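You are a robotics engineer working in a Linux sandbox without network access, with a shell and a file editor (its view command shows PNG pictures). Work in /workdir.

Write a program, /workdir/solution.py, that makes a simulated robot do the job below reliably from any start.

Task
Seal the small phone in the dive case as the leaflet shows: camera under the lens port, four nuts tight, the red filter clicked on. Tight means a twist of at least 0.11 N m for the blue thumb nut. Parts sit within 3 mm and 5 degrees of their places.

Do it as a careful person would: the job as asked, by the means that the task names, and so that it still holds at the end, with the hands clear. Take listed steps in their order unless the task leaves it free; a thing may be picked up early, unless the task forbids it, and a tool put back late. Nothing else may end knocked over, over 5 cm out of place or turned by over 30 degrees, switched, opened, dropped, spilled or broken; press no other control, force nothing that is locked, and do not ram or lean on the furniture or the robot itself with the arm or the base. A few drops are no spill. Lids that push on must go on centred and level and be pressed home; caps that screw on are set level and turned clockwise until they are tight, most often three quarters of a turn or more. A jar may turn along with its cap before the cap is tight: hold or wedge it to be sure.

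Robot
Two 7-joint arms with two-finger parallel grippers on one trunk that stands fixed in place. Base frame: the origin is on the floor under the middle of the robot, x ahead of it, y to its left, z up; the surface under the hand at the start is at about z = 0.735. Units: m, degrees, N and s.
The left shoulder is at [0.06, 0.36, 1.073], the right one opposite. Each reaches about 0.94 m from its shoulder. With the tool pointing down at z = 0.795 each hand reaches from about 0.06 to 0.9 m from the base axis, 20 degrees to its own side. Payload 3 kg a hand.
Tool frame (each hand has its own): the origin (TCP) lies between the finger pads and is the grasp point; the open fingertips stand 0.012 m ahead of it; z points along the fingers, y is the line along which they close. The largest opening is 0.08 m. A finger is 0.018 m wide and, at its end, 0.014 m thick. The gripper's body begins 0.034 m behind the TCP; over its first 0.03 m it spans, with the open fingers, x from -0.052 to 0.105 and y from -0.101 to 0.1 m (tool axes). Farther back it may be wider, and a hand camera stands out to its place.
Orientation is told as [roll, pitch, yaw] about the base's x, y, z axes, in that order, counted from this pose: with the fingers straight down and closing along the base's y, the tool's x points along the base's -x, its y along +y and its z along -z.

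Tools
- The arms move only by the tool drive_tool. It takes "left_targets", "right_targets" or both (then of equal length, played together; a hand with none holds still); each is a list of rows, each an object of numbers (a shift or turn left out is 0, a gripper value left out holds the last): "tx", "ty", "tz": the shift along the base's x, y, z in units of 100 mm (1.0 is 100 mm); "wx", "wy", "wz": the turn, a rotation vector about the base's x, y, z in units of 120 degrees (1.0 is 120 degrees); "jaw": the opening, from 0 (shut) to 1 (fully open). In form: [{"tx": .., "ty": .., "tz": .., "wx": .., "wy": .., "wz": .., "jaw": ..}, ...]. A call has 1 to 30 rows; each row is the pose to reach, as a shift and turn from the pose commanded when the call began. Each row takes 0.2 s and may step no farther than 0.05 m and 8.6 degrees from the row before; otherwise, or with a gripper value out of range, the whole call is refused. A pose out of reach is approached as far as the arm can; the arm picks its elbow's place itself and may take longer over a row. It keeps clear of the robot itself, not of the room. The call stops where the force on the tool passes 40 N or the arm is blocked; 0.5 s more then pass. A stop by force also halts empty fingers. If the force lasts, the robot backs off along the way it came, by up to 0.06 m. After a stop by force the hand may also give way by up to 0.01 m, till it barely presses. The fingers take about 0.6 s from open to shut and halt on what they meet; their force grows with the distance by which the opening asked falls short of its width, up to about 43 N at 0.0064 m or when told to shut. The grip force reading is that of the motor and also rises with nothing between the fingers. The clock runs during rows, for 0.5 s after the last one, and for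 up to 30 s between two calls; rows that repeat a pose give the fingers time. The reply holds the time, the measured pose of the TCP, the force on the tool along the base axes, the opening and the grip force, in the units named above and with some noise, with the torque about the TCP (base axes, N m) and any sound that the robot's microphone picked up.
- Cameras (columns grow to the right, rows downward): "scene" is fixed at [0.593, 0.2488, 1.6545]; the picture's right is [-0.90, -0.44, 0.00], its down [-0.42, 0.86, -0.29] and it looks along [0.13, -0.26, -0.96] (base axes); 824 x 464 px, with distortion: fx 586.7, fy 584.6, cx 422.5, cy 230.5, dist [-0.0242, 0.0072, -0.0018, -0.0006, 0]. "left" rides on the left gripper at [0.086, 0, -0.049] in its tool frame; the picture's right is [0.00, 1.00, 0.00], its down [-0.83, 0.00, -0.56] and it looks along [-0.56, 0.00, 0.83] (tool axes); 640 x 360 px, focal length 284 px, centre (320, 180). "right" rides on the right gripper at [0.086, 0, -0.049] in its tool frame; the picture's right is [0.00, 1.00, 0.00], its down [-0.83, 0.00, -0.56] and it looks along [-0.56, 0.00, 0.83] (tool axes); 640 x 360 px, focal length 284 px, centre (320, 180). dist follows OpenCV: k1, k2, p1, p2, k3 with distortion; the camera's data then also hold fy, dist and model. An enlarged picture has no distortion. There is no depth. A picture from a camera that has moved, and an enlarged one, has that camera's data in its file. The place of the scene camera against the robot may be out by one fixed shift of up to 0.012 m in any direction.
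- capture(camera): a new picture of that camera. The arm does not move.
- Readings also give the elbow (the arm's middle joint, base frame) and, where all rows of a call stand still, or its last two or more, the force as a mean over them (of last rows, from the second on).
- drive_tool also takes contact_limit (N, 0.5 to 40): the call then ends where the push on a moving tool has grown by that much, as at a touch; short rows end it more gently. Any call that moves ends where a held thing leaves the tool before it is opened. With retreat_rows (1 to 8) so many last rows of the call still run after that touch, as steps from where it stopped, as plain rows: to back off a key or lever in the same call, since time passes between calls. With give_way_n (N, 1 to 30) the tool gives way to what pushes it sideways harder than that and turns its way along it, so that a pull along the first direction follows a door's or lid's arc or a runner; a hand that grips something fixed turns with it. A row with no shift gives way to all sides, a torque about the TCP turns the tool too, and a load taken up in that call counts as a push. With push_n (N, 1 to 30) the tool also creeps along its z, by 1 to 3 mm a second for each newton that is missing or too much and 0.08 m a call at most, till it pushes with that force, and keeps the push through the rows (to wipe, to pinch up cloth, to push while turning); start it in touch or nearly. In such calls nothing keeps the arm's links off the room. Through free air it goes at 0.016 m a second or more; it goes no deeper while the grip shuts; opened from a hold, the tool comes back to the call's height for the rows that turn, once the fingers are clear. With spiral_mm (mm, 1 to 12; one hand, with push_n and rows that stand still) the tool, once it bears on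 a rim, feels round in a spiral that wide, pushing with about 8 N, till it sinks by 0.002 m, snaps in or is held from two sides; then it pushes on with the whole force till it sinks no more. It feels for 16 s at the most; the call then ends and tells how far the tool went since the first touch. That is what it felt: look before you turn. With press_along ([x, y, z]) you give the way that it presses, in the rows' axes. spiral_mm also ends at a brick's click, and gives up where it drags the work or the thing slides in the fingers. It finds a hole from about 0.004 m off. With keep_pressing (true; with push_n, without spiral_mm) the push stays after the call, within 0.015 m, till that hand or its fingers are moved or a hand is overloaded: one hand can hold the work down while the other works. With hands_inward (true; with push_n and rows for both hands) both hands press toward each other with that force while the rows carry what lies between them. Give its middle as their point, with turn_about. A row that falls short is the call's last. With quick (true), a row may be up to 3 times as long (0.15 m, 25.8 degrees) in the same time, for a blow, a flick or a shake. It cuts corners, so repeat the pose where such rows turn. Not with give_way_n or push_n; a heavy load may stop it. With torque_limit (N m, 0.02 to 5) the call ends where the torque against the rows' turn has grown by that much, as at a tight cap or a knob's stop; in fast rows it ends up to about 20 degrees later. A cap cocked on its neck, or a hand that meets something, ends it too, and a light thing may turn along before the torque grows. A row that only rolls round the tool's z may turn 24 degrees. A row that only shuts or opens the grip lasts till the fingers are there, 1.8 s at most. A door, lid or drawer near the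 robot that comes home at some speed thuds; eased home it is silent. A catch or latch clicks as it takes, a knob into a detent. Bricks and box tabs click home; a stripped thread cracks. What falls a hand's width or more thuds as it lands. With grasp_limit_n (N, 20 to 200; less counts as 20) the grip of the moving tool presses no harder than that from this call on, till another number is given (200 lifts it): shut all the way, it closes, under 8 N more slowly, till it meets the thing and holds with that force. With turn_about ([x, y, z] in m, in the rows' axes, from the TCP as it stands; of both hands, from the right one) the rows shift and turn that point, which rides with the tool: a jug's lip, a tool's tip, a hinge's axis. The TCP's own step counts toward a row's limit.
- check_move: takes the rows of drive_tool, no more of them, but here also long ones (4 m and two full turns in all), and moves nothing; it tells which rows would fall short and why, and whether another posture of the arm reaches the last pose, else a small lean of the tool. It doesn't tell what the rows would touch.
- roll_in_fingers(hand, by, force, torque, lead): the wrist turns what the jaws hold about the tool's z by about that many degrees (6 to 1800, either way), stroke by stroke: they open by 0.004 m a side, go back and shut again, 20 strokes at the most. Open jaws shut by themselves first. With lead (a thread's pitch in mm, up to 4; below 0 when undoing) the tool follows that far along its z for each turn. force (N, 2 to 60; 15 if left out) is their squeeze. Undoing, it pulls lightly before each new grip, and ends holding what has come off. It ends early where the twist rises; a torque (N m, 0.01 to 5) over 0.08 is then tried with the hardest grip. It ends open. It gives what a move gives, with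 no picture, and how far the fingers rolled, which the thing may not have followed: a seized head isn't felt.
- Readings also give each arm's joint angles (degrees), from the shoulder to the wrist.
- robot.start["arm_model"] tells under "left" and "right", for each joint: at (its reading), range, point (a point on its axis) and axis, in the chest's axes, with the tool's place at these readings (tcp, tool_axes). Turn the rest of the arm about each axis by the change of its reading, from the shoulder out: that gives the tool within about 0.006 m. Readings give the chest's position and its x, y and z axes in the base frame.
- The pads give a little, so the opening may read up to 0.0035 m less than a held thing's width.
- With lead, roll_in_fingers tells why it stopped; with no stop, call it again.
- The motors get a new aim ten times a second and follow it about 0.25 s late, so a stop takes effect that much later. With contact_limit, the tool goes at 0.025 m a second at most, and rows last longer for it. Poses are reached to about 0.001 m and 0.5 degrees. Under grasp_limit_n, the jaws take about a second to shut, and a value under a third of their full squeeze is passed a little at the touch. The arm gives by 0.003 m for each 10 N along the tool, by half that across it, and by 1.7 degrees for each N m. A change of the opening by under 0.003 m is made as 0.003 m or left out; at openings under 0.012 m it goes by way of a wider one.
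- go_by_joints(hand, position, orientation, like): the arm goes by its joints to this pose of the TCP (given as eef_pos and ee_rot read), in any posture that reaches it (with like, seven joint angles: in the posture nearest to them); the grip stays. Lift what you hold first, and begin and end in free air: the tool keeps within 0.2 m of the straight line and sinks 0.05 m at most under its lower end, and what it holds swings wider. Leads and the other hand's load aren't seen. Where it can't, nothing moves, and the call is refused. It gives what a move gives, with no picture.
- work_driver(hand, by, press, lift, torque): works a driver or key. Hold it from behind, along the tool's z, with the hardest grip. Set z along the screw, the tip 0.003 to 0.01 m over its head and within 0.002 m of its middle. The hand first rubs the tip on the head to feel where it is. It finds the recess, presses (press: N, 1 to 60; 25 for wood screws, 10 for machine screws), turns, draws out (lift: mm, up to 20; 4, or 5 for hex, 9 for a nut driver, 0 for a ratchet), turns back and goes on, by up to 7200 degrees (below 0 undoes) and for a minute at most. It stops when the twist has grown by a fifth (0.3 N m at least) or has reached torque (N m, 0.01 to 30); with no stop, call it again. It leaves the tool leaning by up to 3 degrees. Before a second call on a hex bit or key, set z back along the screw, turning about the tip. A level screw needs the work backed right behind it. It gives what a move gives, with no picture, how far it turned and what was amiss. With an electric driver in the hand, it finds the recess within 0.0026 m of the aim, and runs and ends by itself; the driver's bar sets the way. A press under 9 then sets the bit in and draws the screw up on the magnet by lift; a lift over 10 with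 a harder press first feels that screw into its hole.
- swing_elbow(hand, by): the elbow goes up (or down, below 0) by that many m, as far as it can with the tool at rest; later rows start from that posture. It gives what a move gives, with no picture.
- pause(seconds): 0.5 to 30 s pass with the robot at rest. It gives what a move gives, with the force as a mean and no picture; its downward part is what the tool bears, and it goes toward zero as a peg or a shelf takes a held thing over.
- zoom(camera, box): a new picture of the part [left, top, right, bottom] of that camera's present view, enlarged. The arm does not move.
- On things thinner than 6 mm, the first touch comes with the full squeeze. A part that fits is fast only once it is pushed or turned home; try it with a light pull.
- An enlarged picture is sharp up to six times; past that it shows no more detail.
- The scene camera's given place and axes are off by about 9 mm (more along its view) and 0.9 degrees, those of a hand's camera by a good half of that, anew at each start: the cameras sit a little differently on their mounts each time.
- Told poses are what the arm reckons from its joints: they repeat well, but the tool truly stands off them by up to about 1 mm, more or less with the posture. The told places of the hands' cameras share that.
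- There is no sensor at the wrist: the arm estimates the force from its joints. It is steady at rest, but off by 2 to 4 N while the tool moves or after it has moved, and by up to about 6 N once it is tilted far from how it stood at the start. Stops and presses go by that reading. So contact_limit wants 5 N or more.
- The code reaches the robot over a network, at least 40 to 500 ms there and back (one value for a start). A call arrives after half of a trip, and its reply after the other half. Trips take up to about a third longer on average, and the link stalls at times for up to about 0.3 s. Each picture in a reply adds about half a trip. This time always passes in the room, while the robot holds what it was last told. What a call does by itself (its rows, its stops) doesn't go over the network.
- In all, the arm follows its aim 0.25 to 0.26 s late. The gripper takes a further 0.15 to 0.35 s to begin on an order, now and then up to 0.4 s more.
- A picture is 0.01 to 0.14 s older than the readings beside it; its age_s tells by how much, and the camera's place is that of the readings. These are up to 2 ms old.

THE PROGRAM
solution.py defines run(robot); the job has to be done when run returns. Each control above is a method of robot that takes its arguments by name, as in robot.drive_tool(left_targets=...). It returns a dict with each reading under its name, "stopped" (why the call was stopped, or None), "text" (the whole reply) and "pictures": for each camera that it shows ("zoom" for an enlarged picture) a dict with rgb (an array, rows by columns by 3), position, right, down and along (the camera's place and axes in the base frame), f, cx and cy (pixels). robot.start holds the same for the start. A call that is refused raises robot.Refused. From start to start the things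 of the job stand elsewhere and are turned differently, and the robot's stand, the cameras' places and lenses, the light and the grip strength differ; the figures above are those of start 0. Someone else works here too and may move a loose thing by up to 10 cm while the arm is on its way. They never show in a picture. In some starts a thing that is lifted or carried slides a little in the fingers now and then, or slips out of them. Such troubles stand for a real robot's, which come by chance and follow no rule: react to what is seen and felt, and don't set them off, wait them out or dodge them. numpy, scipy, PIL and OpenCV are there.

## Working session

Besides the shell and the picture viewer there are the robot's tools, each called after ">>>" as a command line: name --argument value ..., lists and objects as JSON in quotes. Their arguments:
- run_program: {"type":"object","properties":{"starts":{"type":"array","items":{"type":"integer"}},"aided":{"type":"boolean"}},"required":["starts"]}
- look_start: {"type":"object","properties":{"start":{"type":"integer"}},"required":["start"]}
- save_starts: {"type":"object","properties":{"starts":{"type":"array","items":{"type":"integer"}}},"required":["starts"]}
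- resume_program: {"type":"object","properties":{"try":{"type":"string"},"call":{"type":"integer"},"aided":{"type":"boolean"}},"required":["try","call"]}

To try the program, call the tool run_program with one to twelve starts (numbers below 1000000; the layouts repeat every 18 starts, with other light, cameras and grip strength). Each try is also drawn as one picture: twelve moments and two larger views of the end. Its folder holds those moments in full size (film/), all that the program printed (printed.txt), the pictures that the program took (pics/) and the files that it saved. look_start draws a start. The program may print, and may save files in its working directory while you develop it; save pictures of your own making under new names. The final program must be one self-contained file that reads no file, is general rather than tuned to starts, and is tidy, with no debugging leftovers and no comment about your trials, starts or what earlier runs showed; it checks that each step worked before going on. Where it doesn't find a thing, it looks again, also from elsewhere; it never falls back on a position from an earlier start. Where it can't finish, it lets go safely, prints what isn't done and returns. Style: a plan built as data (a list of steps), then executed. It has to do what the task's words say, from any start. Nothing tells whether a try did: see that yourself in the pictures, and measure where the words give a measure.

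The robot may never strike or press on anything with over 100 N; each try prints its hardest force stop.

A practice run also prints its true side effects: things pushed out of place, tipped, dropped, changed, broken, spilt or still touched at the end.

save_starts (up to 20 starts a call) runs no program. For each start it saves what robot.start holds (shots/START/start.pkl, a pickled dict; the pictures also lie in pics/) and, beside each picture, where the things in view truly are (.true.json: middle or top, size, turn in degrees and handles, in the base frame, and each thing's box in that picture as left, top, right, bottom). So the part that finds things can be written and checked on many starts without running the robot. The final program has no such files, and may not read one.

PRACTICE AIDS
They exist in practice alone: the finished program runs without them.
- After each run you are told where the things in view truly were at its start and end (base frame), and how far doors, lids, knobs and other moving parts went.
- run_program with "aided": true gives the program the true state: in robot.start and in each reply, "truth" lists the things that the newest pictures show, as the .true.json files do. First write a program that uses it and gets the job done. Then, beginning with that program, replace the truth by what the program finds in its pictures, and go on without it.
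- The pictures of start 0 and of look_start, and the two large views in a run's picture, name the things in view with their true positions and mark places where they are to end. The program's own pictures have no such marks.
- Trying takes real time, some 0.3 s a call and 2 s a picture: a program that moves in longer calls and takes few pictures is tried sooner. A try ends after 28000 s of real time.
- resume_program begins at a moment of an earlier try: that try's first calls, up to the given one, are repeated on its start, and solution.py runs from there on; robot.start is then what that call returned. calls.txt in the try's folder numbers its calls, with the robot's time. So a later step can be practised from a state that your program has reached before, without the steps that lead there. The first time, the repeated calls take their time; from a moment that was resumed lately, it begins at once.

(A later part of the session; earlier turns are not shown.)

```bash
cd /workdir && cat src/d_arm.py src/b_shapes.py
```

```text
# -------------------------------------------------------------------------------------- arms

CAMERA = pose([0.086, 0, -0.049], np.array([[0, -0.8264, -0.5631], [1, 0, 0], [0, -0.5631, 0.8264]]))
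FOCAL = 283.9
WIDEST = 80 * MM


class Link:
    """The robot and its newest readings."""

    def __init__(self, robot):
        self.robot, self.readings = robot, robot.start

    def call(self, control, **arguments):
        try:
            reply = getattr(self.robot, control)(**arguments)
        except self.robot.Refused as refusal:
            raise Setback(f"{control} was refused: {refusal}") from refusal
        if "left_eef_pos" in reply:
            self.readings = reply
        return reply


class Arm:
    """One arm with its camera.

    aim is the pose last commanded and mount the camera's mounting error. load is the thing in
    the fingers and held that thing's pose in the tool frame.
    """

    def __init__(self, link, side):
        self.link, self.side = link, side
        self.sign = 1 if side == "left" else -1
        self.model = {name: np.array(value) for name, value in link.robot.start["arm_model"][side].items()}
        self.chest = pose(link.readings["chest position"], np.transpose(link.readings["chest axes"]))
        self.shoulder = place(self.chest, self.model["point"][0])
        self.home = tool([0.42, 0.36 * self.sign, 1.0])
        self.aim, self.mount = self.tcp, np.zeros(6)
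        self.load = self.held = None

    def reading(self, name):
        return np.array(self.link.readings[f"{self.side}_{name}"])

    @property
    def tcp(self):
        R = Rotation.from_euler("xyz", self.reading("ee_rot"), degrees=True).as_matrix()
        return pose(self.reading("eef_pos"), R @ TOOL_DOWN)

    @property
    def gap(self):
        return float(self.reading("finger_gap"))

    def extent(self, T):
        """Points round the hand and its load, with the tool at a pose."""
        load = [place(self.held, self.load.kind.body)] if self.load else []
        return place(T, stack(HAND, *fingers(self.gap), *load))

    def easy_yaw(self, T):
        """The yaw in the middle of the wrist's range at a place."""
        return bearing(T[:3, 3] - self.shoulder) - 45 * self.sign

    def yaw(self, T):
        """The yaw of a tool pose without its lean, counted the way round that the wrist can take."""
        easy = self.easy_yaw(T)
        return easy + wrap(yaw_of(turn(swing(T[:3, 2], -UP)) @ T[:3, :3] @ TOOL_DOWN) - easy)

    def stretch(self, T):
        """The distance from the shoulder to the wrist at a tool pose."""
        v = place(T, [0, 0, -0.207]) - self.shoulder
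        along = v @ T[:3, 2]
        return float(np.hypot(np.sqrt(max(v @ v - along ** 2, 0)) - 0.088, along))

    def strain(self, T):
        """The cost of a tool pose: 0 with the arm at ease, infinite beyond its reach or near the other's home."""
        stretch = self.stretch(T)
        if not 0.21 < stretch < 0.712 or dist(T[:2, 3] * [1, -1], self.home[:2, 3]) < 0.2:
            return np.inf
        twist = abs(self.yaw(T) - self.easy_yaw(T))
        return np.inf if twist > 135 else max(stretch - 0.66, 0) / 0.03 + max(twist - 80, 0) / 50

    def forward(self, angles):
        """The tool pose at some joint angles."""
        T, model = self.chest, self.model
        for R, point in zip(turn(model["axis"] * (angles - model["at"])[:, None] * DEG), model["point"]):
            T = T @ pose(point - R @ point, R)
        return T @ pose(model["tcp"], model["tool_axes"].T)

    def posture(self, goal, like):
        """The joint angles that reach a pose and lie nearest to given ones."""
        def errors(angles):
            E = inverse(goal) @ self.forward(angles)
            return np.r_[E[:3, 3] / MM, rotvec(E[:3, :3]) / (0.2 * DEG), (angles - like) / 100]

        low, high = self.model["range"].T + [[2], [-2]]
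        return least_squares(errors, np.clip(like, low + 1, high - 1), bounds=(low, high), max_nfev=60).x

    def easy_posture(self, goal):
        """The joint angles that reach a pose with the elbow on top."""
        heading = bearing(goal[:3, 3] - self.shoulder)
        return self.posture(goal, [-self.sign * heading, 20, 0, 115, 0, 45, self.sign * (self.yaw(goal) - heading)])

    def slack(self, goal):
        """How many degrees the joints keep from their ends at a pose."""
        return float(abs(self.model["range"].T - self.easy_posture(goal)).min())

    def stops(self, goal, legs, raised):
        """The postures that divide a way into legs. At each the tool is on the straight line, raised
        if need be, and the joints have turned evenly toward the goal's easy posture."""
        postures = np.linspace(self.reading("joint angles"), self.easy_posture(goal), legs + 1)
        for angles, point in zip(postures[1:-1], np.linspace(self.aim[:3, 3], goal[:3, 3], legs + 1)[1:-1]):
            angles[:] = self.posture(raised(pose(point, self.forward(angles)[:3, :3])), angles)
        return postures

    def sweep(self, postures):
        """The tool poses passed in gliding through the postures."""
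        return np.array([self.forward(angles) for leg in zip(postures, postures[1:])
                         for angles in np.linspace(*leg, 10)])

    def route(self, goals, step):
        """Evenly spaced poses along straight lines through the goals."""
        poses = [self.aim]
        for goal in goals:
            start = poses[-1]
            shift, swept = (goal - start)[:3, 3], rotvec(goal[:3, :3] @ start[:3, :3].T)
            count = int(max(np.linalg.norm(shift) / step, np.linalg.norm(swept) / (8.4 * DEG))) + 1
            poses += [pose(start[:3, 3] + t * shift, turn(t * swept) @ start[:3, :3])
                      for t in np.arange(1, count + 1) / count]
        return poses[1:]

    def rows(self, poses, gap=None):
        rows = []
        for T in poses:
            move = np.r_[(T[:3, 3] - self.aim[:3, 3]) * 10, rotvec(T[:3, :3] @ self.aim[:3, :3].T) / (120 * DEG)]
            rows.append(dict(zip(("tx", "ty", "tz", "wx", "wy", "wz"), move.tolist())))
            if gap is not None:
                rows[-1]["jaw"] = float(np.clip(gap / WIDEST, 0, 1))
        return {f"{self.side}_targets": rows}

    def can_reach(self, goal):
        if dist(self.forward(self.easy_posture(goal)), goal) > 3 * MM:
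            return False
        text = self.link.call("check_move", **self.rows([goal]))["text"]
        return "fall short" not in text or "another posture" in text

    def check_load(self):
        if self.load:
            self.load.pose = self.tcp @ self.held
            if self.gap < 5 * MM:
                thing, self.load = self.load, None
                raise Setback(f"the {thing.kind.name} slipped out of the fingers")

    def follow(self, poses, gap=None, **options):
        """Drives through the poses; gives why the arm stopped short, or None."""
        for k in range(0, len(poses), 20):
            part = poses[k:k + 20]
            reply = self.link.call("drive_tool", **self.rows(part, gap), **options)
            short = reply["stopped"] or ("out of reach" if "out of reach" in reply["text"] else None)
            self.aim = self.tcp if short or "push_n" in options else part[-1]
            self.check_load()
            if short:
                return short
        return None

    def move(self, *goals, step=12 * MM, gap=None):
        poses = self.route(goals, step)
        short = self.follow(poses + poses[-1:], gap)
        if short:
            raise Setback(f"the {self.side} arm stopped: {short}")

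    def glide(self, goal, angles):
        """Goes by the joints to a pose, in the posture nearest to some angles."""
        orientation = Rotation.from_matrix(goal[:3, :3] @ TOOL_DOWN).as_euler("xyz", degrees=True)
        reply = self.link.call("go_by_joints", hand=self.side, position=goal[:3, 3].tolist(),
                               orientation=orientation.tolist(), like=angles.tolist())
        self.aim = self.tcp if reply["stopped"] else goal
        self.check_load()
        if reply["stopped"]:
            raise Setback(f"the {self.side} arm stopped: {reply['stopped']}")

    def settle(self, goal):
        """Moves to a near pose and trims the aim if the tool comes to rest too far off it."""
        self.move(goal, step=8 * MM)
        error = goal[:3, 3] - self.tcp[:3, 3]
        if np.linalg.norm(error[:2]) > 0.6 * MM:
            self.move(shifted(self.aim, 0.7 * error))

    def feel(self, shift, force):
        """Moves straight on until it meets so many newtons; gives how far it fell short."""
        start, way = self.aim, unit(shift)
        if not self.follow(self.route([shifted(start, shift)], 1.5 * MM), contact_limit=force):
            return 0.0
        gone = (self.tcp - start)[:3, 3] @ way
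        self.aim = shifted(start, way * gone)
        return float(np.linalg.norm(shift) - gone)

    def press(self, force, **options):
        """Pushes along the fingers with so many newtons; gives what was heard."""
        self.follow([self.aim] * 7, push_n=force, **options)
        return self.link.readings.get("heard") or ""

    def jaws(self, gap, **options):
        self.follow([self.aim] * 2, gap, **options)

    def roll(self, degrees, squeeze, torque, lead):
        """Turns the thing between the fingers clockwise; gives how far, and whether it met the torque."""
        reply = self.link.call("roll_in_fingers", hand=self.side, by=float(degrees), force=squeeze,
                               torque=torque, lead=lead)
        self.aim = self.tcp
        if reply["stopped"] and "twist" not in reply["stopped"]:
            raise Setback(f"turning stopped: {reply['stopped']}")
        return reply["fingers rolled"], bool(reply["stopped"])

    def look(self, points=None, margin=0.0):
        """A picture with the arm at rest, enlarged to just the points and a margin round them if there are any."""
        self.link.call("pause", seconds=0.5)
        if points is not None:
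            d = place(inverse(nudged(self.tcp @ CAMERA, self.mount)), points)
            depth = np.maximum(d[:, 2:], 5 * MM)
            low, high = (np.clip(pick((d[:, :2] + side * margin) / depth, 0) * FOCAL + PICTURE / 2, 0, PICTURE)
                         for pick, side in ((np.min, -1), (np.max, 1)))
            size = PICTURE * max(((high - low) / PICTURE).max(), 1 / 6)
            if size[0] < 0.9 * PICTURE[0]:
                corner = np.clip((low + high - size) / 2, 0, PICTURE - size)
                reply = self.link.call("zoom", camera=self.side, box=np.r_[corner, corner + size].tolist())
                return Shot(reply["pictures"]["zoom"], self)
        return Shot(self.link.call("capture", camera=self.side)["pictures"][self.side], self)


# ------------------------------------------------------------------------------------ shapes

def grid(xs, ys, zs):
    return np.array(list(product(xs, ys, zs))) * MM


def at(x, z):
    return np.array([x, 0, z]) * MM


def disc(radius, z, x=0.0):
    return at(x, z) + compass(10) * radius * MM


def plate(length, width, radius, z, x=0.0):
    """A rectangle with rounded corners."""
    return np.array([(x + a * (length / 2 - radius + radius * np.cos(t)),
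                      b * (width / 2 - radius + radius * np.sin(t)), z)
                     for a, b, t in product((1, -1), (1, -1), np.linspace(0, np.pi / 2, 6))]) * MM


def stack(*rings):
    return np.vstack(rings)


def knob(radius, height, bevel=0.8):
    """A bevelled cylinder about its own middle."""
    return stack(*[disc(r, side * z) for side in (1, -1)
                   for r, z in ((radius, height / 2 - bevel), (radius - bevel, height / 2))])


TOOL_DOWN = np.diag([-1.0, 1.0, -1.0])
TIP = 12 * MM
HAND = stack(grid((-20, 20), np.linspace(-104, 104, 11), (-34, -90)),
             grid((-53, -36), (-18, 0, 18), (-46, -85)),
             grid((75, 105), (-20, 0, 20), (-42, -85)),
             grid((-50, 50), (-50, 50), (-130, -250)))
FINGER = stack(*[grid(np.linspace(-half, half, 5), np.linspace(0, thick, 5), [z])
                 for z, half, thick in ((12, 9, 14), (2, 9, 15), (-8, 9, 16), (-34, 11, 27))])


def fingers(gap):
    """Points on both fingers, in the tool frame."""
    finger = FINGER + [0, gap / 2, 0]
    return finger, finger * [1, -1, 1]


def tool(p=(0, 0, 0), yaw=0.0, lean=(0, 0, 0)):
    """A tool pose: fingers down, turned by yaw degrees, then leaned by a rotation vector."""
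    return pose(p, turn(lean) @ turn(UP * yaw * DEG) @ TOOL_DOWN)


def backed(T, by):
    """A tool pose drawn back along the fingers."""
    return T @ pose([0, 0, -by])


# An edge is the outline of a convex shape. The colour grows (RISES) or fades (FALLS) outward
# across the outline, or the outline is a dark LINE. A kind's most striking edge comes first.
Edge = namedtuple("Edge", "corners colour contrast")
RISES, FALLS, LINE = 1, -1, 0
# A solid is an upright block with rounded corners, to keep the hand clear of.
Solid = namedtuple("Solid", "x y length width radius low high")
# A grip is the pose of a tool whose fingers close on the middle of a part's sides. With a final
# grip the part can be assembled; any other only serves to lay it down better.
Grip = namedtuple("Grip", "frame width cost final")
# A patch is the coloured area by which a part is spotted.
Patch = namedtuple("Patch", "colour middle length width")
# Bites are how far the fingertips may pass a grip's middle, the best first. Lies are the turns
# that a part's patch does not tell apart.
Kind = namedtuple("Kind", "name body opaque patch edges solids grips bites lies round",
                  defaults=[[level(), level(yaw=180)], False])
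# A seat is a part's place in the housing. The part is aimed at it from hover above it, feels its
# way over the last depth, and is let go with the fingers at opening. A part that is upside down
# comes to rest at the height inverted.
Seat = namedtuple("Seat", "name kind place depth hover opening inverted", defaults=[np.inf])


def grips(places, yaws, width, cost=0.0, final=True):
    return [Grip(tool(at(x, z), yaw), width * MM, cost, final) for (x, z), yaw in product(places, yaws)]


def round_kind(name, colour, absorbed, diameter, height):
    body = knob(diameter / 2 - 0.15, height)
    by_rim = grips([(0, 0)], range(0, 360, 15), diameter)
    by_faces = [Grip(pose(R=turn([side * 90 * DEG, 0, 0])) @ pitched(spin), height * MM, 4.0, False)
                for side, spin in product((1, -1), (0, 180))]
    lies = [level()] + [level(yaw=yaw) @ pitched(tilt) for tilt, step in ((30, 60), (90, 30))
                        for yaw in range(0, 6 * step, step)]
    return Kind(name, body, [body], Patch(colour, at(0, 0), diameter, diameter), [Edge(body, absorbed, RISES)],
                [Solid(0, 0, diameter, diameter, diameter / 2, -height / 2, height / 2)],
                by_rim + by_faces, (3.5, 2, 0.5, -1), lies, True)


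STUDS = [(73, 38), (-73, -38), (-73, 38), (73, -38)]
FLOOR = 4
CASE_BODY = stack(plate(166, 100, 11.4, 0), plate(166, 100, 11.4, 15))
CASE_RIM = [Edge(stack(plate(166, 100, 11.4, 1), plate(166, 100, 11.4, 15)), "yellow", FALLS),
            Edge(plate(129, 95.1, 8.1, 16), "light", LINE)]
CASE_FLOOR = [Edge(plate(81.7, 51.5, 3.9, 4.1, x=-14.15), "yellow", RISES),
              Edge(disc(6.5, 4.1, x=46.85), "yellow", RISES)]
CASE = Kind("housing", CASE_BODY, [CASE_BODY], Patch("yellow", at(0, 10), 166, 100), CASE_RIM + CASE_FLOOR,
            [Solid(0, 0, 166, 100, 11, 0, 4)]
            + [solid for s in (1, -1) for solid in (Solid(s * 72.5, 0, 21, 100, 0, 0, 16),
                                                    Solid(0, s * 47.5, 144, 5, 0, 0, 16),
                                                    Solid(s * 77, 0, 42, 56, 0, 0, 8.5))]
            + [Solid(x, y, 10, 10, 5, 0, 30) for x, y in STUDS],
            grips([(72.5, 14), (-72.5, 14)], (90, -90), 21, final=False), (2.5, 1))
FILLED_CASE = CASE._replace(edges=CASE_RIM, lies=[level()])
CLOSED_CASE = FILLED_CASE._replace(patch=Patch("yellow", at(-12, 29), 50, 16))
PHONE_BODY = stack(plate(118, 56, 8, 0), plate(118, 56, 8, 9))
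PHONE = Kind("phone", PHONE_BODY, [PHONE_BODY], Patch("teal", at(0, 9), 115, 53),
             [Edge(plate(114.8, 52.8, 6.5, 9), "teal", FALLS), Edge(disc(7.2, 9.1, x=44), "teal", RISES)],
             [Solid(0, 0, 118, 56, 8, 0, 9)],
             grips([(0, 4.5)], (0, 180), 56) + grips([(18, 4.5), (-18, 4.5)], (0, 180), 56, 2.0, False), (3, 1.5, 0))
HANDLE = stack(*[plate(49.7 - cut, 15.5 - cut, 3 - cut / 2, z, x=-12)
                 for z, cut in ((6.8, 0), (15.2, 0), (16.7, 0.8), (17.8, 3), (18.2, 5.8))])
PORT = stack(disc(13.95, 5.5, x=44.1), disc(13.95, 15, x=44.1))
LID_BODY = stack(plate(166, 100, 11, 0), plate(166, 100, 11, 5))
LENS = disc(10.2, 15.3, x=44.1)
LID = Kind("lid", LID_BODY, [HANDLE, PORT], Patch("yellow", at(-12, 13), 50, 16),
           [Edge(HANDLE, "yellow", FALLS), Edge(PORT, "light", RISES), Edge(LENS, "light", FALLS)],
           [Solid(0, 0, 166, 100, 11, 0, 5), Solid(-12, 0, 50, 16, 3, 0, 18), Solid(44, 0, 28, 28, 14, 0, 15)],
           grips([(-3, 11.5)], [180], 15.5) + grips([(-3, 11.5)], [0], 15.5, final=False), (4, 2.5, 1))
NUT = round_kind("nut", "blue", "red light", 18, 11)
FILTER = round_kind("filter", "red", "green light", 35, 13)
PHONE_SEAT = Seat("phone", PHONE, (0, 0, FLOOR), 12, 35, 59)
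LID_SEAT = Seat("lid", LID, (0, 0, 16), 14, 28, 32)
NUT_SEATS = [Seat(f"nut {k}", NUT, (x, y, 31.2), 4.5, 45, 28, 26.4) for k, (x, y) in enumerate(STUDS, 1)]
FILTER_SEAT = Seat("filter", FILTER, (44.1, 0, 31.3), 12, 45, 42, 37)
THREAD, NUT_DOWN, FILTER_DOWN = 0.8, 26.4, 29.9
BOARD_DEPTH, BOARD_WIDTH, BOARD_HEIGHT = 270, 520, 6
BOARD_BODY = grid((-BOARD_DEPTH / 2, BOARD_DEPTH / 2), (-BOARD_WIDTH / 2, BOARD_WIDTH / 2), (0, BOARD_HEIGHT))
BOARD_SOLID = Solid(0, 0, BOARD_DEPTH + 3, BOARD_WIDTH + 3, 0, -50, BOARD_HEIGHT - 0.5)


def distance_to(solids, T, points):
    """How near the points come to the solids of a thing at pose T."""
    u, v, w = (place(inverse(T), points) / MM).T
    x, y, length, width, radius, low, high = np.array(solids, float).T[..., None]
    q = np.stack([abs(u - x) - length / 2 + radius, abs(v - y) - width / 2 + radius])
    beside = np.linalg.norm(np.maximum(q, 0), axis=0) + np.minimum(q.max(0), 0) - radius
    return float(np.maximum(beside, np.maximum(low - w, w - high)).min()) * MM
```

```bash
cd /workdir && cat src/a_geo.py; cat w/build.py; cat w/sb.sh; cat w/x9.py; cat w/x5.py; cat w/ed.py
```

```text
"""Seal a small phone in its dive case: phone, lid, four thumb nuts, red filter.

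Lengths are in metres and poses are 4 x 4 matrices in the base frame. The shapes of the parts are
given in millimetres: x runs toward the camera end and z up. The steps are listed in PLAN.
"""
from collections import namedtuple
from heapq import heappop, heappush
from itertools import compress, islice, product

import cv2
import numpy as np
from scipy.ndimage import gaussian_filter1d
from scipy.optimize import least_squares
from scipy.spatial.transform import Rotation

MM = 1e-3
DEG = np.pi / 180
UP = np.array([0.0, 0.0, 1.0])


class Setback(Exception):
    """A step did not work this time."""


# ---------------------------------------------------------------------------------- geometry

def unit(v):
    return v / max(np.linalg.norm(v), 1e-12)


def dist(a, b):
    return float(np.linalg.norm(np.subtract(a, b)))


def wrap(degrees):
    return (degrees + 180) % 360 - 180


def nearest_heading(heading, to):
    """Of a heading and its opposite, the one nearer to another."""
    return to + wrap(2 * (heading - to)) / 2


def turn(rotvec):
    return Rotation.from_rotvec(rotvec).as_matrix()


def rotvec(R):
    return Rotation.from_matrix(R).as_rotvec()


def pose(p=(0, 0, 0), R=None):
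    T = np.eye(4)
    T[:3, 3] = p
    if R is not None:
        T[:3, :3] = R
    return T


def level(p=(0, 0, 0), yaw=0.0):
    return pose(p, turn(UP * yaw * DEG))


def pitched(degrees):
    return pose(R=turn([0, degrees * DEG, 0]))


def inverse(T):
    return pose(-T[:3, :3].T @ T[:3, 3], T[:3, :3].T)


def place(T, points):
    return np.asarray(points) @ T[:3, :3].T + T[:3, 3]


def nudged(T, x):
    """T shifted by x[:3] and turned by x[3:], both in its own axes."""
    return T @ pose(x[:3], turn(x[3:6]))


def shifted(T, shift):
    return pose(T[:3, 3] + shift, T[:3, :3])


def apart(S, T):
    """The distance between two poses, seen from above."""
    return dist(S[:2, 3], T[:2, 3])


def bearing(v):
    return float(np.arctan2(v[1], v[0]) / DEG)


def yaw_of(T):
    return bearing(T[:, 0])


def angle(a, b):
    return float(np.arccos(np.clip(unit(a) @ unit(b), -1, 1)) / DEG)


def tilt_of(T):
    """The angle between a pose's z axis and the vertical, whichever way the axis points."""
    return float(np.arccos(min(abs(T[2, 2]), 1)) / DEG)


def swing(a, b):
    """The rotation vector of the smallest turn from direction a to direction b."""
    return unit(np.cross(a, b)) * angle(a, b) * DEG


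def levelled(T, within):
    """T set exactly upright if it is tilted by no more than so many degrees."""
    return level(T[:3, 3], yaw_of(T)) if tilt_of(T) <= within else T


def compass(step, start=0.0):
    """Level directions all round, so many degrees apart."""
    t = (start + np.arange(0, 360, step)) * DEG
    return np.stack([np.cos(t), np.sin(t), np.zeros_like(t)], 1)


def space(a, b):
    """The distance between two convex shapes, seen from above; below 0 if they overlap."""
    ways = compass(0.5).T
    return float(((a @ ways).min(0) - (b @ ways).max(0)).max())


def meet(origins, directions):
    """The point nearest to several lines."""
    across = [np.eye(3) - np.outer(unit(d), unit(d)) for d in directions]
    return np.linalg.solve(sum(across), sum(A @ p for A, p in zip(across, origins)))


Option = namedtuple("Option", "cost pose")


def cheapest(options, surcharge=lambda option: 0):
    """Yields options by their cost plus a surcharge, which is worked out only where it matters."""
    queue = sorted((option.cost, False, k) for k, option in enumerate(options))
    while queue and queue[0][0] < np.inf:
        cost, charged, k = heappop(queue)
        if charged:
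            yield options[k]
        else:
            heappush(queue, (cost + surcharge(options[k]), True, k))


def spread(shift, tilt):
    """By how much a pose may be off: millimetres along and degrees about its x, y and z."""
    return np.r_[np.multiply(shift, MM), np.multiply(tilt, DEG)]


def solve(residuals, spreads, scale, x, rounds):
    """Robust least squares. Each unknown is drawn toward 0 and may stray by about its spread."""
    stiffness = 1 / np.square(spreads)
    for _ in range(rounds):
        r = residuals(x) / scale
        J = np.stack([(residuals(x + d) / scale - r) / 1e-6 for d in 1e-6 * np.eye(len(x))], 1)
        w = 1 / (1 + r * r)
        x = x - np.linalg.solve(J.T @ (w[:, None] * J) + np.diag(stiffness),
                                J.T @ (w * r) + stiffness * x)
    return x


"""build.py [final] [stop=K] [resume=RUN:K] [extra=file]"""
import sys,glob,base64,re
s=''.join(open(f).read() for f in sorted(glob.glob('/workdir/src/*.py')))
o=dict(a.split('=') if '=' in a else (a,1) for a in sys.argv[1:])
if 'final' not in o:
    s+=open('/workdir/w/log.py').read()
    import pickle; s+=f"MODEL={pickle.load(open('/workdir/shots/0/start.pkl','rb'))['arm_model']!r}\n"
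    if 'stop' in o: s+=f"STOP={o['stop']}\n"
    if 'resume' in o:
        r,k=o['resume'].split(':'); d=glob.glob(f'/workdir/runs/{r}*')[0]
        s+=f"RESUME=({k},{base64.b64encode(open(f'{d}/state{k}.pkl','rb').read())!r})\n"
        print(d,[l for l in open(d+'/log.txt') if f'== {k} ' in l])
    if 'extra' in o: s+=open(o['extra']).read()
open('/workdir/solution.py','w').write(s)
compile(s,'solution.py','exec')
for d in runs/$1*; do echo -n "${d#*start}: ";  grep -E "DROP|Setback|Done|Not done" $d/log.txt | sed "s/Setback at '.*': //;s/.*\] *DROP ('\([a-z]*\).*/[\1]/;s/^\[[^]]*c[0-9]* p[0-9]*\] //;s/the //g" | grep -v purpose | cut -c1-40 | uniq -c | sed 's/^ *1 //;s/^ *//' | tr '\n' ';'; echo; done
_dropped=set(); _force=[0]
@hook(Job,'travel')
def _(old,self,arm,goal,gap=None):
    key=(arm.load.kind.name,len(self.bench.assembled)) if arm.load else None
    if key and key not in _dropped:
        _dropped.add(key); rng=np.random.default_rng(int(abs(goal[0,3])*1e7)+key[1])
        back=unit((arm.aim-goal)[:3,3]*[1,1,0])*rng.uniform(0,0.1 if key[1] else 0.015)
        g=shifted(goal,back+UP*0.008)
        if not key[1] and arm.strain(g)<0.3: g=g@level(yaw=rng.uniform(-15,15))
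        old(self,arm,g); P('  DROP',key,(back*1e3).round())
        t=arm.load; arm.load=None; arm.jaws(min(arm.gap+0.012,0.08)); t.pose=arm.tcp@arm.held; _force[0]=1
        raise Setback('dropped on purpose')
    old(self,arm,goal,gap)
@hook(Job,'choose_grasp')
def _(old,self,thing,seat):
    if _force[0] and seat:
        _force[0]=0; P('  FORCED drag'); return None
    return old(self,thing,seat)
PLAN=[s for s in PLAN if not s.task.startswith('tighten') and 'nut 4' not in s.task]
_p0=print
def print(*a):
    (P if 'Setback' in a[0] else _p0)(*a)
_r0=run
def run(robot):
    global _restore
    old=_restore
    def new(job,s):
        old(job,s); job.survey()
    _restore=new
    _r0(robot)
def sub(f,a,b):
    s=open(f).read(); assert s.count(a)==1,(f,a,s.count(a)); open(f,'w').write(s.replace(a,b))
G='src/a_geo.py';J='src/f_job.py';B='src/e_bench.py';S='src/b_shapes.py';V='src/c_vision.py';A='src/d_arm.py';LOG='w/log.py'
```

```bash
cd /workdir && cp -r src w/src_v6 && grep -n -E "==|Setback|DROP|FORCED" runs/050_start6/log.txt | head -60; grep -n -E "==|Setback|DROP|FORCED" runs/050_start14/log.txt | head -30; grep -h -i "hardest" runs/050*/printed.txt | head; cat w/log.py
```

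```text
1:[    0.0 c0 p0] == 0 find the housing  (real 0 s, table 735.0)
4:[   36.2 c28 p8] == 1 calibrate the cameras  (real 15 s, table 735.0)
7:[   95.5 c77 p20] == 2 find the parts  (real 38 s, table 734.8)
10:[  129.6 c102 p28] == 3 bring the housing within reach of both hands  (real 50 s, table 734.8)
19:[  201.0 c146 p35] == 4 calibrate the cameras at the place of work  (real 75 s, table 734.8)
28:[  285.5 c206 p47] == 5 lay the phone in, camera at the port's end  (real 103 s, table 735.1)
33:[  322.2 c230 p50]   DROP ('phone', 0) [ 8.  4. -0.]
34:[  323.7 c231 p50] Setback at 'lay the phone in, camera at the port's end': dropped on purpose
42:[  405.1 c291 p66]   FORCED drag
46:[  418.6 c297 p66] Setback at 'lay the phone in, camera at the port's end': no hand could grasp the phone as it lay
57:[  515.1 c364 p82] Setback at 'lay the phone in, camera at the port's end': no hand could grasp the phone as it lay
69:[  613.2 c431 p98] Setback at 'lay the phone in, camera at the port's end': no hand could grasp the phone as it lay
76:[  684.9 c484 p112] == 6 put the lid on, port over the camera  (real 234 s, table 735.1)
87:[  765.9 c534 p118]   DROP ('lid', 1) [ 91. -14.  -0.]
88:[  767.5 c535 p118] Setback at 'put the lid on, port over the camera': dropped on purpose
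93:[  832.3 c583 p130]   FORCED drag
98:[  848.4 c590 p130] Setback at 'put the lid on, port over the camera': no hand could grasp the lid as it lay
113:[  966.0 c675 p149] == 7 set nut 1 on its stud  (real 333 s, table 735.1)
118:[ 1002.2 c697 p152]   DROP ('nut', 2) [21. 46. -0.]
119:[ 1003.8 c698 p152] Setback at 'set nut 1 on its stud': dropped on purpose
124:[ 1071.0 c745 p164]   FORCED drag
129:[ 1083.2 c751 p164] Setback at 'set nut 1 on its stud': no hand could grasp the nut as it lay
138:[ 1173.8 c807 p176] Setback at 'set nut 1 on its stud': no hand could grasp the nut as it lay
144:[ 1258.7 c865 p189] Setback at 'set nut 1 on its stud': the nut is not seen where it should be
154:[ 1345.4 c920 p201] Setback at 'set nut 1 on its stud': no hand could grasp the nut as it lay
163:[ 1430.4 c976 p213] Setback at 'set nut 1 on its stud': no hand could grasp the nut as it lay
170:[ 1517.3 c1037 p226] Setback at 'set nut 1 on its stud': the fingers met something on the way to the nut
177:[ 1605.4 c1095 p239] Setback at 'set nut 1 on its stud': the fingers met something on the way to the nut
183:[ 1688.5 c1152 p252] Setback at 'set nut 1 on its stud': the nut is not seen where it should be
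197:[ 1801.8 c1235 p271] == 8 screw nut 1 down  (real 652 s, table 735.1)
210:[ 1989.3 c1272 p278] == 9 set nut 2 on its stud  (real 737 s, table 735.1)
215:[ 2025.8 c1297 p281]   DROP ('nut', 3) [ 4.  2. -0.]
216:[ 2027.3 c1298 p281] Setback at 'set nut 2 on its stud': dropped on purpose
221:[ 2093.1 c1344 p293]   FORCED drag
226:[ 2107.2 c1350 p293] Setback at 'set nut 2 on its stud': no hand could grasp the nut as it lay
262:[ 2389.7 c1538 p327] == 10 screw nut 2 down  (real 901 s, table 735.1)
275:[ 2576.4 c1577 p334] == 11 set nut 3 on its stud  (real 982 s, table 735.1)
278:[ 2598.2 c1595 p337] Setback at 'set nut 3 on its stud': the nut is not seen where it should be
292:[ 2736.2 c1689 p353]   DROP ('nut', 4) [ 13. -10.  -0.]
293:[ 2737.8 c1690 p353] Setback at 'set nut 3 on its stud': dropped on purpose
298:[ 2803.5 c1736 p365]   FORCED drag
303:[ 2820.6 c1742 p365] Setback at 'set nut 3 on its stud': no hand could grasp the nut as it lay
331:[ 3046.3 c1891 p394] Setback at 'set nut 3 on its stud': the nut slipped out of the fingers
368:[ 3330.2 c2081 p428] == 12 screw nut 3 down  (real 1250 s, table 735.1)
381:[ 3515.2 c2118 p435] == 13 set the filter on the port  (real 1337 s, table 735.1)
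386:[ 3549.3 c2140 p438]   DROP ('filter', 5) [18. 22. -0.]
387:[ 3550.9 c2141 p438] Setback at 'set the filter on the port': dropped on purpose
392:[ 3612.8 c2187 p450]   FORCED drag
397:[ 3630.8 c2194 p450] Setback at 'set the filter on the port': no hand could grasp the filter as it lay
443:[ 3981.7 c2413 p487] == 14 click the filter on  (real 1524 s, table 735.1)
452:[ 4012.8 c2435 p492] == 15 draw the hands back  (real 1536 s, table 735.1)
1:[    0.0 c0 p0] == 0 find the housing  (real 0 s, table 735.0)
4:[   30.4 c28 p8] == 1 calibrate the cameras  (real 15 s, table 735.0)
7:[   82.5 c78 p20] == 2 find the parts  (real 35 s, table 734.9)
10:[  112.0 c104 p28] == 3 bring the housing within reach of both hands  (real 48 s, table 734.9)
19:[  177.7 c149 p35] == 4 calibrate the cameras at the place of work  (real 71 s, table 734.9)
28:[  249.8 c209 p47] == 5 lay the phone in, camera at the port's end  (real 97 s, table 735.2)
33:[  279.2 c232 p50]   DROP ('phone', 0) [ 4.  2. -0.]
34:[  280.6 c233 p50] Setback at 'lay the phone in, camera at the port's end': dropped on purpose
42:[  350.6 c292 p66]   FORCED drag
46:[  363.3 c298 p66] Setback at 'lay the phone in, camera at the port's end': no hand could grasp the phone as it lay
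56:[  443.2 c367 p83] Setback at 'lay the phone in, camera at the port's end': the fingers met something on the way to the phone
66:[  522.1 c435 p100] Setback at 'lay the phone in, camera at the port's end': the fingers met something on the way to the phone
76:[  603.0 c504 p117] Setback at 'lay the phone in, camera at the port's end': the fingers met something on the way to the phone
86:[  683.2 c572 p134] Setback at 'lay the phone in, camera at the port's end': the fingers met something on the way to the phone
96:[  765.0 c640 p151] Setback at 'lay the phone in, camera at the port's end': the fingers met something on the way to the phone
106:[  851.8 c710 p168] Setback at 'lay the phone in, camera at the port's end': the fingers met something on the way to the phone
116:[  931.8 c778 p185] Setback at 'lay the phone in, camera at the port's end': the fingers met something on the way to the phone
126:[ 1012.9 c846 p202] Setback at 'lay the phone in, camera at the port's end': the fingers met something on the way to the phone
143:[ 1129.1 c942 p225] == 6 put the lid on, port over the camera  (real 411 s, table 735.2)
148:[ 1162.5 c966 p228]   DROP ('lid', 1) [ 28. -27.  -0.]
149:[ 1163.7 c967 p228] Setback at 'put the lid on, port over the camera': dropped on purpose
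158:[ 1233.5 c1025 p244]   FORCED drag
164:[ 1243.9 c1031 p244] Setback at 'put the lid on, port over the camera': no hand could grasp the lid as it lay
181:[ 1357.4 c1126 p267] == 7 set nut 1 on its stud  (real 502 s, table 735.2)
184:[ 1375.5 c1141 p270] Setback at 'set nut 1 on its stud': the nut is not seen where it should be
192:[ 1453.9 c1203 p283]   DROP ('nut', 2) [84. 54. -0.]
193:[ 1455.3 c1204 p283] Setback at 'set nut 1 on its stud': dropped on purpose
198:[ 1512.7 c1250 p295]   FORCED drag
204:[ 1525.7 c1256 p295] Setback at 'set nut 1 on its stud': no hand could grasp the nut as it lay
218:[ 1622.6 c1338 p314] == 8 screw nut 1 down  (real 607 s, table 735.2)


# ---- dev logging
import pickle, time, functools, base64, traceback
np.set_printoptions(suppress=True, linewidth=200)
_L={}
def show(T): return f'{(T[:3,3]*1e3).round(1)} yaw {yaw_of(T):.1f} tilt {tilt_of(T):.1f}'
import builtins
def P(*a):
    with open('log.txt','a') as f: builtins.print(f"[{_L['link'].readings.get('time_s',0):7.1f} c{_L['n']} p{_L['pic']}]",*a,file=f)
def print(*a): P(*a); builtins.print(*(str(x)[:150] for x in a),flush=True)
def hook(cls,name):
    def deco(f):
        old=getattr(cls,name)
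        setattr(cls,name,lambda *a,**k:f(old,*a,**k)); return f
    return deco
@hook(Link,'call')
def _(old,self,control,**k):
    _L['link']=self; _L['n']+=1
    r=old(self,control,**k)
    if r.get('pictures'): _L['pic']+=len(r['pictures'])
    if 'truth' in r: _L['truth']=r['truth']
    if control=='check_move':
        if 'fall short' in r['text'] and (VERBOSE or 'another posture' not in r['text']): P('   check:',r['text'][:260])
    else:
        ex=[l[:130] for l in r['text'].split('\n') if l.startswith(('stopped','heard','fingers rolled','strokes','since','spiral','felt')) and 'as much as was asked' not in l or 'out of reach' in l or 'spiral_mm' in k and not l.startswith(('left_','right_','time_s','chest'))]
        if ex and control!='swing_elbow': P('  ',control,ex)
    return r
@hook(Arm,'feel')
def _(old,self,shift,force):
    s=old(self,shift,force); P(f'   feel {self.side} {np.linalg.norm(shift)*1e3:.1f} short {s*1e3:.1f} F',self.reading('ft_force'),'gap',self.gap); return s
@hook(Arm,'press')
def _(old,self,force,**k):
    a=self.tcp; s=old(self,force,**k); P(f'   press {force} {k} moved',((self.tcp-a)[:3,3]*1e3).round(1),s); return s
@hook(Job,'accept')
def _(old,self,thing,fit):
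    P(f'  fit {thing.kind.name} q {fit.quality:.2f}',show(fit.pose),'| d',((fit.pose-thing.pose)[:3,3]*1e3).round(1), (np.r_[fit.mount[:3]*1e3,fit.mount[3:]/DEG].round(2) if _L.get('cal') and fit.mount is not None else ''))
    return old(self,thing,fit)
@hook(Job,'measure')
def _(old,self,thing,arm):
    s=old(self,thing,arm); P('  measured',thing.kind.name,show(s)); return s
@hook(Job,'pick_up')
def _(old,self,thing,seat=None):
    g=old(self,thing,seat); a=g.arm
    P(f'  grasp {thing.kind.name} {a.side} cost {g.cost:.1f} final {g.final} lean {tilt_of(g.pose):.0f} yaw {a.yaw(g.pose):.0f} stretch {a.stretch(g.pose):.3f} open {g.opening*1e3:.0f} gap {a.gap*1e3:.1f} grip',a.reading('grip_force'),'held',(a.held[:3,3]*1e3).round(1),f'{tilt_of(a.held):.0f}'); return g
@hook(Job,'put_down')
def _(old,self,arm):
    t=arm.load; old(self,arm); P('  put',t.kind.name,show(t.pose),f'lean {tilt_of(arm.aim):.0f}')
@hook(Bench,'note')
def _(old,self,shots):
    try: old(self,shots)
    finally:
        if self.case: P('  board',show(self.board),'|','; '.join(f'{t.kind.name} {(t.pose[:2,3]*1e3).round()}' for t in self.things))
@hook(Arm,'glide')
def _(old,self,goal,want):
    t=self.link.readings['time_s']; r=time.time(); q0=self.reading('joint angles'); _L['legs']=_L.get('legs',0)+1
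    try: old(self,goal,want)
    finally:
        q=self.reading('joint angles'); e=dist(self.tcp[:3,3],goal[:3,3])*1e3; dt=self.link.readings['time_s']-t
        low=stack(*map(self.extent,self.sweep([q0,q])))[:,2].min()*1e3
        if VERBOSE or abs(q-want).max()>14 or low<783 or e>2.5 or dt>10 or time.time()-r>15: P('   glide',self.side,show(goal),q,(want-q).round(),f'low {low:.0f} err {e:.1f} t {dt:.1f} real {time.time()-r:.1f}')
@hook(Job,'cross')
def _(old,self,arm,goal,gap=None):
    _L['legs']=0; q0=arm.reading('joint angles'); old(self,arm,goal,gap)
    if _L['legs']>3: P('   legs',_L['legs'],arm.side,q0,arm.reading('joint angles'))
@hook(Job,'feel_height')
def _(old,self,arm):
    z=old(self,arm); P(f'  felt {arm.side} {z*1e3:.1f}'); return z
import zlib
_FITS=[]
@hook(Shot,'__init__')
def _(old,self,picture,arm):
    old(self,picture,arm); self.n=_L['pic']
def _rec(f):
    def g(shots,*a):
        _L['depth']=_L.get('depth',0)+1
        try: r=f(shots,*a)
        finally: _L['depth']-=1
        if not _L['depth']:
            b=[x.name if isinstance(x,Kind) else [tuple(e) for e in x] if isinstance(x,list) else x for x in a]
            pickle.dump((f.__name__,_L['n'],[(s.n,s.mount,zlib.compress(s.blind.tobytes())) for s in shots],b,tuple(r)),open('fits.pkl','ab'))
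        return r
    return g
fit_edges=_rec(fit_edges); find_part=_rec(find_part)
_fb=find_board
def find_board(shots,z):
    f=_fb(shots,z); P(f'  board q {f.quality:.2f}'); return f
def _state(job):
    b=job.bench; t=lambda t:(t.kind.name,t.pose,t.seated)
    return dict(mount=[a.mount for a in job.arms],table=b.table,board=b.board,case=t(b.case) if b.case else None,loose=[t(x) for x in b.loose],assembled={k:t(x) for k,x in b.assembled.items()},brought=job.case_brought,shoulder=[a.shoulder for a in job.arms])
def _restore(job,s):
    K={k.name:k for k in (CASE,PHONE,LID,NUT,FILTER)}; b=job.bench
    def t(e):
        x=Thing(K[e[0]],e[1]); x.seated=e[2]; return x
    for a,m in zip(job.arms,s['mount']): a.mount=m
    b.table,b.board,b.case,b.loose,b.assembled,job.case_brought=s['table'],s['board'],t(s['case']),[t(e) for e in s['loose']],{k:t(e) for k,e in s['assembled'].items()},s['brought']
    if b.assembled: b.case.kind=CLOSED_CASE if 'lid' in b.assembled else FILLED_CASE
_co=carry_out
def carry_out(job,step):
    k=[s.task for s in PLAN].index(step.task); _L.setdefault('link',job.arms[0].link)
    if RESUME:
        if k<RESUME[0]: return True
        if k==RESUME[0]: _restore(job,pickle.loads(base64.b64decode(RESUME[1])))
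    if k>=STOP: return True
    _L['cal']='calibrate' in step.task
    P(f'== {k} {step.task}  (real {time.time()-_L["t0"]:.0f} s, table {job.bench.table*1e3:.1f})')
    pickle.dump(_state(job),open(f'state{k}.pkl','wb'))
    return _co(job,step)
_run=run
def run(robot):
    _L.update(n=0,pic=0,t0=time.time())
    robot.start.setdefault("arm_model",MODEL)
    _run(robot); P(f'end real {time.time()-_L["t0"]:.0f} s')
VERBOSE=False; RESUME=None; STOP=99
@hook(Job,'ways_out')
def _(old,self,arm,thing,start):
    t=time.process_time(); o=sorted(old(self,arm,thing,start),key=lambda s:s.cost)
    P('  drags',[(round(float(s.cost),1),((s.pose-start)[:2,3]*1e3).round().tolist()) for s in o[:6]],round(time.process_time()-t,1))
    return o
@hook(Job,'drag')
def _(old,self,thing,seat):
    old(self,thing,seat); a=self.nearer_arm(thing); P('  dragged to',show(a.tcp),a.reading('ft_force'))
```

```bash
cd /workdir && cat src/c_vision.py; ls runs/050_start6; head -5 runs/050_start6/calls.txt
```

```text
# ------------------------------------------------------------------------------------ vision

PICTURE = np.array([640, 360])
COLOURS = {
    "yellow": lambda r, g, b: np.minimum(r, g) - b,
    "teal": lambda r, g, b: np.minimum(g, b) - r - abs(g - b),
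    "blue": lambda r, g, b: b - np.maximum(r, g),
    "red": lambda r, g, b: r - np.maximum(g, b) - abs(g - b),
}
LIGHTS = {"light": (1 / 3, 1 / 3, 1 / 3), "red light": (1, 0, 0), "green light": (0, 1, 0)}
VIVID = 0.09
Fit = namedtuple("Fit", "pose quality mount")


class Shot:
    """A picture from a hand's camera, with the camera's place. blind masks the fingers and the border."""

    def __init__(self, picture, arm):
        self.rgb = picture["rgb"].astype(np.float32)
        self.f, self.centre = picture["f"], np.array([picture["cx"], picture["cy"]]) - 0.5
        axes = np.stack([picture[k] for k in ("right", "down", "along")], 1)
        self.told = pose(picture["position"], Rotation.from_matrix(axes).as_matrix())
        self.mount, self.eye = arm.mount, nudged(self.told, arm.mount)
        self.channels = {}
        self.blind = np.ones(self.rgb.shape[:2], np.uint8)
        self.blind[3:-3, 3:-3] = 0
        for finger in fingers(arm.gap):
            self.hide(place(arm.tcp, finger))

    def project(self, points, eye=None):
        eye = self.eye if eye is None else eye
        d = (np.asarray(points) - eye[:3, 3]) @ eye[:3, :3]
        return d[..., :2] / np.maximum(d[..., 2:], 5 * MM) * self.f + self.centre

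    def on_height(self, pixels, z):
        """Where the pixels' rays meet the level plane at z."""
        d = np.c_[(pixels - self.centre) / self.f, np.ones(len(pixels))] @ self.eye[:3, :3].T
        return self.eye[:3, 3] + d * (z - self.eye[2, 3]) / np.minimum(d[:, 2:], -0.02)

    def scale(self, point):
        """Pixels to the metre at a point."""
        return self.f / dist(self.eye[:3, 3], point)

    def channel(self, colour):
        if colour not in self.channels:
            if colour in LIGHTS:
                self.channels[colour] = np.log(self.rgb @ np.float32(LIGHTS[colour]) + 20) / 3
            else:
                strength = COLOURS[colour](*self.rgb.transpose(2, 0, 1)) / (self.rgb.sum(2) + 60)
                self.channels[colour] = np.maximum(strength, -VIVID / 3)
        return self.channels[colour]

    def vivid(self, colour):
        """The mask of a colour, without specks."""
        mask = (self.channel(colour) > VIVID).astype(np.uint8)
        return mask & cv2.dilate(cv2.erode(mask, np.ones((2, 2))), np.ones((5, 5)))

    def cover(self, points):
        """The mask of a convex shape."""
        corners = np.clip(self.project(points), -2e4, 2e4).round().astype(np.int32)
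        return cv2.fillConvexPoly(np.zeros_like(self.blind), cv2.convexHull(corners), 1)

    def hide(self, points):
        self.blind |= self.cover(points)

    def shows(self, pixels):
        return sample(self.blind, pixels[None], 1)[0] == 0


def sample(image, pixels, outside):
    pixels = pixels.astype(np.float32)
    return cv2.remap(image, pixels[..., 0], pixels[..., 1], cv2.INTER_LINEAR, borderValue=outside)


def grown(mask, pixels):
    return (cv2.distanceTransform(1 - mask, cv2.DIST_L2, 3) <= pixels).astype(np.uint8)


def hull_of(mask):
    return cv2.convexHull(cv2.findNonZero(mask)).reshape(-1, 2).astype(float)


def patches(shot, patch, z):
    """The level pose, on the plane at z, of each whole area that has a patch's colour and about its size."""
    mask = shot.vivid(patch.colour)
    scale = shot.scale(shot.on_height(PICTURE[None] / 2, z)[0])
    count, labels, stats, _ = cv2.connectedComponentsWithStats(grown(mask, patch.length / 25 * MM * scale))
    found = []
    for k in 1 + np.argsort(-stats[1:, cv2.CC_STAT_AREA])[:30]:
        hull = hull_of(mask * (labels == k))
        (x, y), sides, heading = cv2.minAreaRect((shot.on_height(hull, z)[:, :2] / MM).astype(np.float32))
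        fits = all(0.55 * size < side < 1.2 * size + 16
                   for side, size in zip(sorted(sides), (patch.width, patch.length)))
        if fits and shot.shows(hull + 2 * np.sign(hull - hull.mean(0))).all():
            found.append(level([x * MM, y * MM, z], heading + 90 * (sides[0] < sides[1])))
    return found


def outline(shot, T, corners, eye):
    """Points along a convex shape's outline in a picture, and the outward normals there."""
    u = shot.project(place(T, corners), eye)
    a = cv2.convexHull(u.astype(np.float32), returnPoints=False).ravel()
    b = np.roll(a, -1)
    length = np.maximum(np.linalg.norm(u[b] - u[a], axis=1), 1e-9)
    run = np.r_[0, np.cumsum(length)]
    s = np.linspace(0, run[-1], int(np.clip(run[-1] / 7, 16, 300)), endpoint=False)
    k = np.searchsorted(run, s, "right") - 1
    t = ((s - run[k]) / length[k])[:, None]
    normals = (u[b] - u[a])[k][:, ::-1] * [1, -1] / length[k, None]
    normals *= np.sign(((u[a][k] - u.mean(0)) * normals).sum(1))[:, None]
    return corners[a[k]] * (1 - t) + corners[b[k]] * t, normals


def find_edge(image, pixels, normals, reach, contrast):
    """How far along each normal the edge lies, and whether there is one. Of a fading colour's
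    strong edges the outermost counts."""
    s = np.arange(-reach - 6, reach + 6.1, 0.5)
    line = pixels[:, None] + s[None, :, None] * normals[:, None]
    aside = normals[:, None, ::-1] * [1.5, -1.5]
    profile = sum(sample(image, line + k * aside, np.nan) for k in (-1, 0, 1)) / 3
    if contrast == LINE:
        response = 12 * gaussian_filter1d(profile, 3, axis=1, order=2, truncate=3.5)
    else:
        response = 5 * contrast * gaussian_filter1d(profile, 2, axis=1, order=1)
    response, s = np.nan_to_num(response[:, 11:-11]), s[11:-11]
    inner = response[:, 1:-1]
    peaks = (inner >= response[:, :-2]) & (inner >= response[:, 2:])
    strong = peaks & (inner >= (0.6 if contrast == FALLS else 1) * (inner * peaks).max(1, keepdims=True))
    i = (strong * np.arange(1, len(s) - 1)).argmax(1) + 1
    a, b, c = (response[np.arange(len(i)), i + k] for k in (-1, 0, 1))
    offset = s[i] + 0.5 * np.clip(0.5 * (a - c) / np.minimum(a - 2 * b + c, -1e-9), -1, 1)
    return offset, (b >= a) & (b >= c) & (b > 0.02)


def fit_edges(shots, edges, T, spreads, reach):
    """Fits a shape's edges to the pictures, searching within reach at first and then ever nearer.

    The quality is the least share of an edge that is found where the pose puts it. With twelve
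    spreads, the last six let the mount of the camera that took the pictures be fitted as well.
    """
    def eyes(x):
        return [shot.eye if len(x) == 6 else nudged(shot.told, shot.mount + x[6:]) for shot in shots]

    def residuals(x):
        at, eye = nudged(T, x), eyes(x)
        return np.concatenate([((shots[i].project(place(at, points), eye[i]) - seen) * normals).sum(1)
                               for i, points, seen, normals in matches])

    x = np.zeros(len(spreads))
    for reach in np.geomspace(reach, 0.5 * MM, 3 + int(np.log2(reach / MM))):
        at, matches, owners, scales, in_view = nudged(T, x), [], [], [], np.zeros(len(edges))
        for (i, eye), (k, edge) in product(enumerate(eyes(x)), enumerate(edges[:1] if reach > 5 * MM else edges)):
            points, normals = outline(shots[i], at, edge.corners, eye)
            pixels = shots[i].project(place(at, points), eye)
            scale = shots[i].scale(place(at, edge.corners.mean(0)))
            span = int(np.clip(reach * scale, 3, 80))
            offset, found = find_edge(shots[i].channel(edge.colour), pixels, normals, span, edge.contrast)
            seen, visible = pixels + offset[:, None] * normals, shots[i].shows(pixels)
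            found &= visible & shots[i].shows(seen)
            matches.append((i, points[found], seen[found], normals[found]))
            owners += [k] * found.sum()
            scales += [max(0.7, span / 6, 0.18 * MM * scale)] * found.sum()
            in_view[k] += visible.sum()
        if len(owners) < 15:
            return Fit(T, 0.0, shots[0].mount)
        x = solve(residuals, spreads, np.array(scales), x, 4)
    close = np.bincount(np.array(owners)[abs(residuals(x)) < 2.5 * np.array(scales)], minlength=len(edges))
    shares = (close / np.maximum(in_view, 1))[in_view >= min(12, in_view.max())]
    return Fit(nudged(T, x), shares.min(), shots[0].mount + (x[6:] if len(x) > 6 else 0))


def find_part(shots, kind, guess, spreads):
    """Fits a part that lies near a guess, trying the ways in which it may lie."""
    mark = kind.patch.middle
    middle, heading, sightings = place(guess, mark), yaw_of(guess), []
    for shot in shots:
        seen = sorted(patches(shot, kind.patch, middle[2]), key=lambda T: dist(T[:3, 3], middle))
        sightings += [(shot.eye[:3, 3], T) for T in seen[:1] if dist(T[:3, 3], middle) < 35 * MM]
    if sightings:
        middle, heading = sightings[0][1][:3, 3], nearest_heading(yaw_of(sightings[0][1]), heading)
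    if len(sightings) > 1:
        middle = meet([eye for eye, _ in sightings], [T[:3, 3] - eye for eye, T in sightings])
    reach = (28 if len(spreads) > 6 else 4 if kind.round else 10) * MM
    fits = [fit_edges(shots, kind.edges, level(middle, heading) @ lie @ pose(-mark), spreads, reach)
            for lie in kind.lies]
    return max(fits, key=lambda fit: fit.quality + 0.03 * (fit is fits[0]))


def find_board(shots, z):
    """The pose of the grey board: the place where its outline best matches the pictures' contrasts."""
    cell = 4 * MM
    xs, ys = np.arange(0.3, 1.1, cell), np.arange(-0.65, 0.65, cell)
    plane = np.stack(np.meshgrid(xs, ys, [z + BOARD_HEIGHT / 2 * MM], indexing="ij"), -1)[:, :, 0]
    slopes = 0
    for shot in shots:
        light = sample(np.where(shot.blind, np.nan, shot.channel("light")), shot.project(plane), np.nan)
        slopes += np.clip(np.nan_to_num(np.gradient(cv2.GaussianBlur(light, (5, 5), 1.2))), -0.01, 0.01)
    places = []
    for yaw in np.arange(-18, 18.1, 1.5):
        corners = place(level(yaw=yaw), BOARD_BODY)[:, 1::-1] / cell + 80
        hull = cv2.convexHull(corners.round().astype(np.int32))
        shape = cv2.fillConvexPoly(np.ones((161, 161), np.float32), hull, 0)
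        match = sum(cv2.filter2D(slope, -1, kernel, borderType=cv2.BORDER_CONSTANT)
                    for slope, kernel in zip(slopes, np.gradient(shape)))
        i, j = np.unravel_index(match.argmax(), match.shape)
        places.append((match.max(), level([xs[i], ys[j], z], yaw)))
    rough = max(places, key=lambda entry: entry[0])[1]
    return fit_edges(shots, [Edge(BOARD_BODY, "light", RISES)], rough, spread((9, 9, 0.01), (0.01, 0.01, 2)), 8 * MM)


calls.txt
film
film.png
fits.pkl
log.txt
pics
printed.txt
solution.py
state0.pkl
state1.pkl
state10.pkl
state11.pkl
state12.pkl
state13.pkl
state14.pkl
state15.pkl
state2.pkl
state3.pkl
state4.pkl
state5.pkl
state6.pkl
state7.pkl
state8.pkl
state9.pkl
1 2.1 s go_by_joints
2 3.9 s drive_tool
3 5.3 s go_by_joints
4 6.6 s pause
5 6.9 s capture
```

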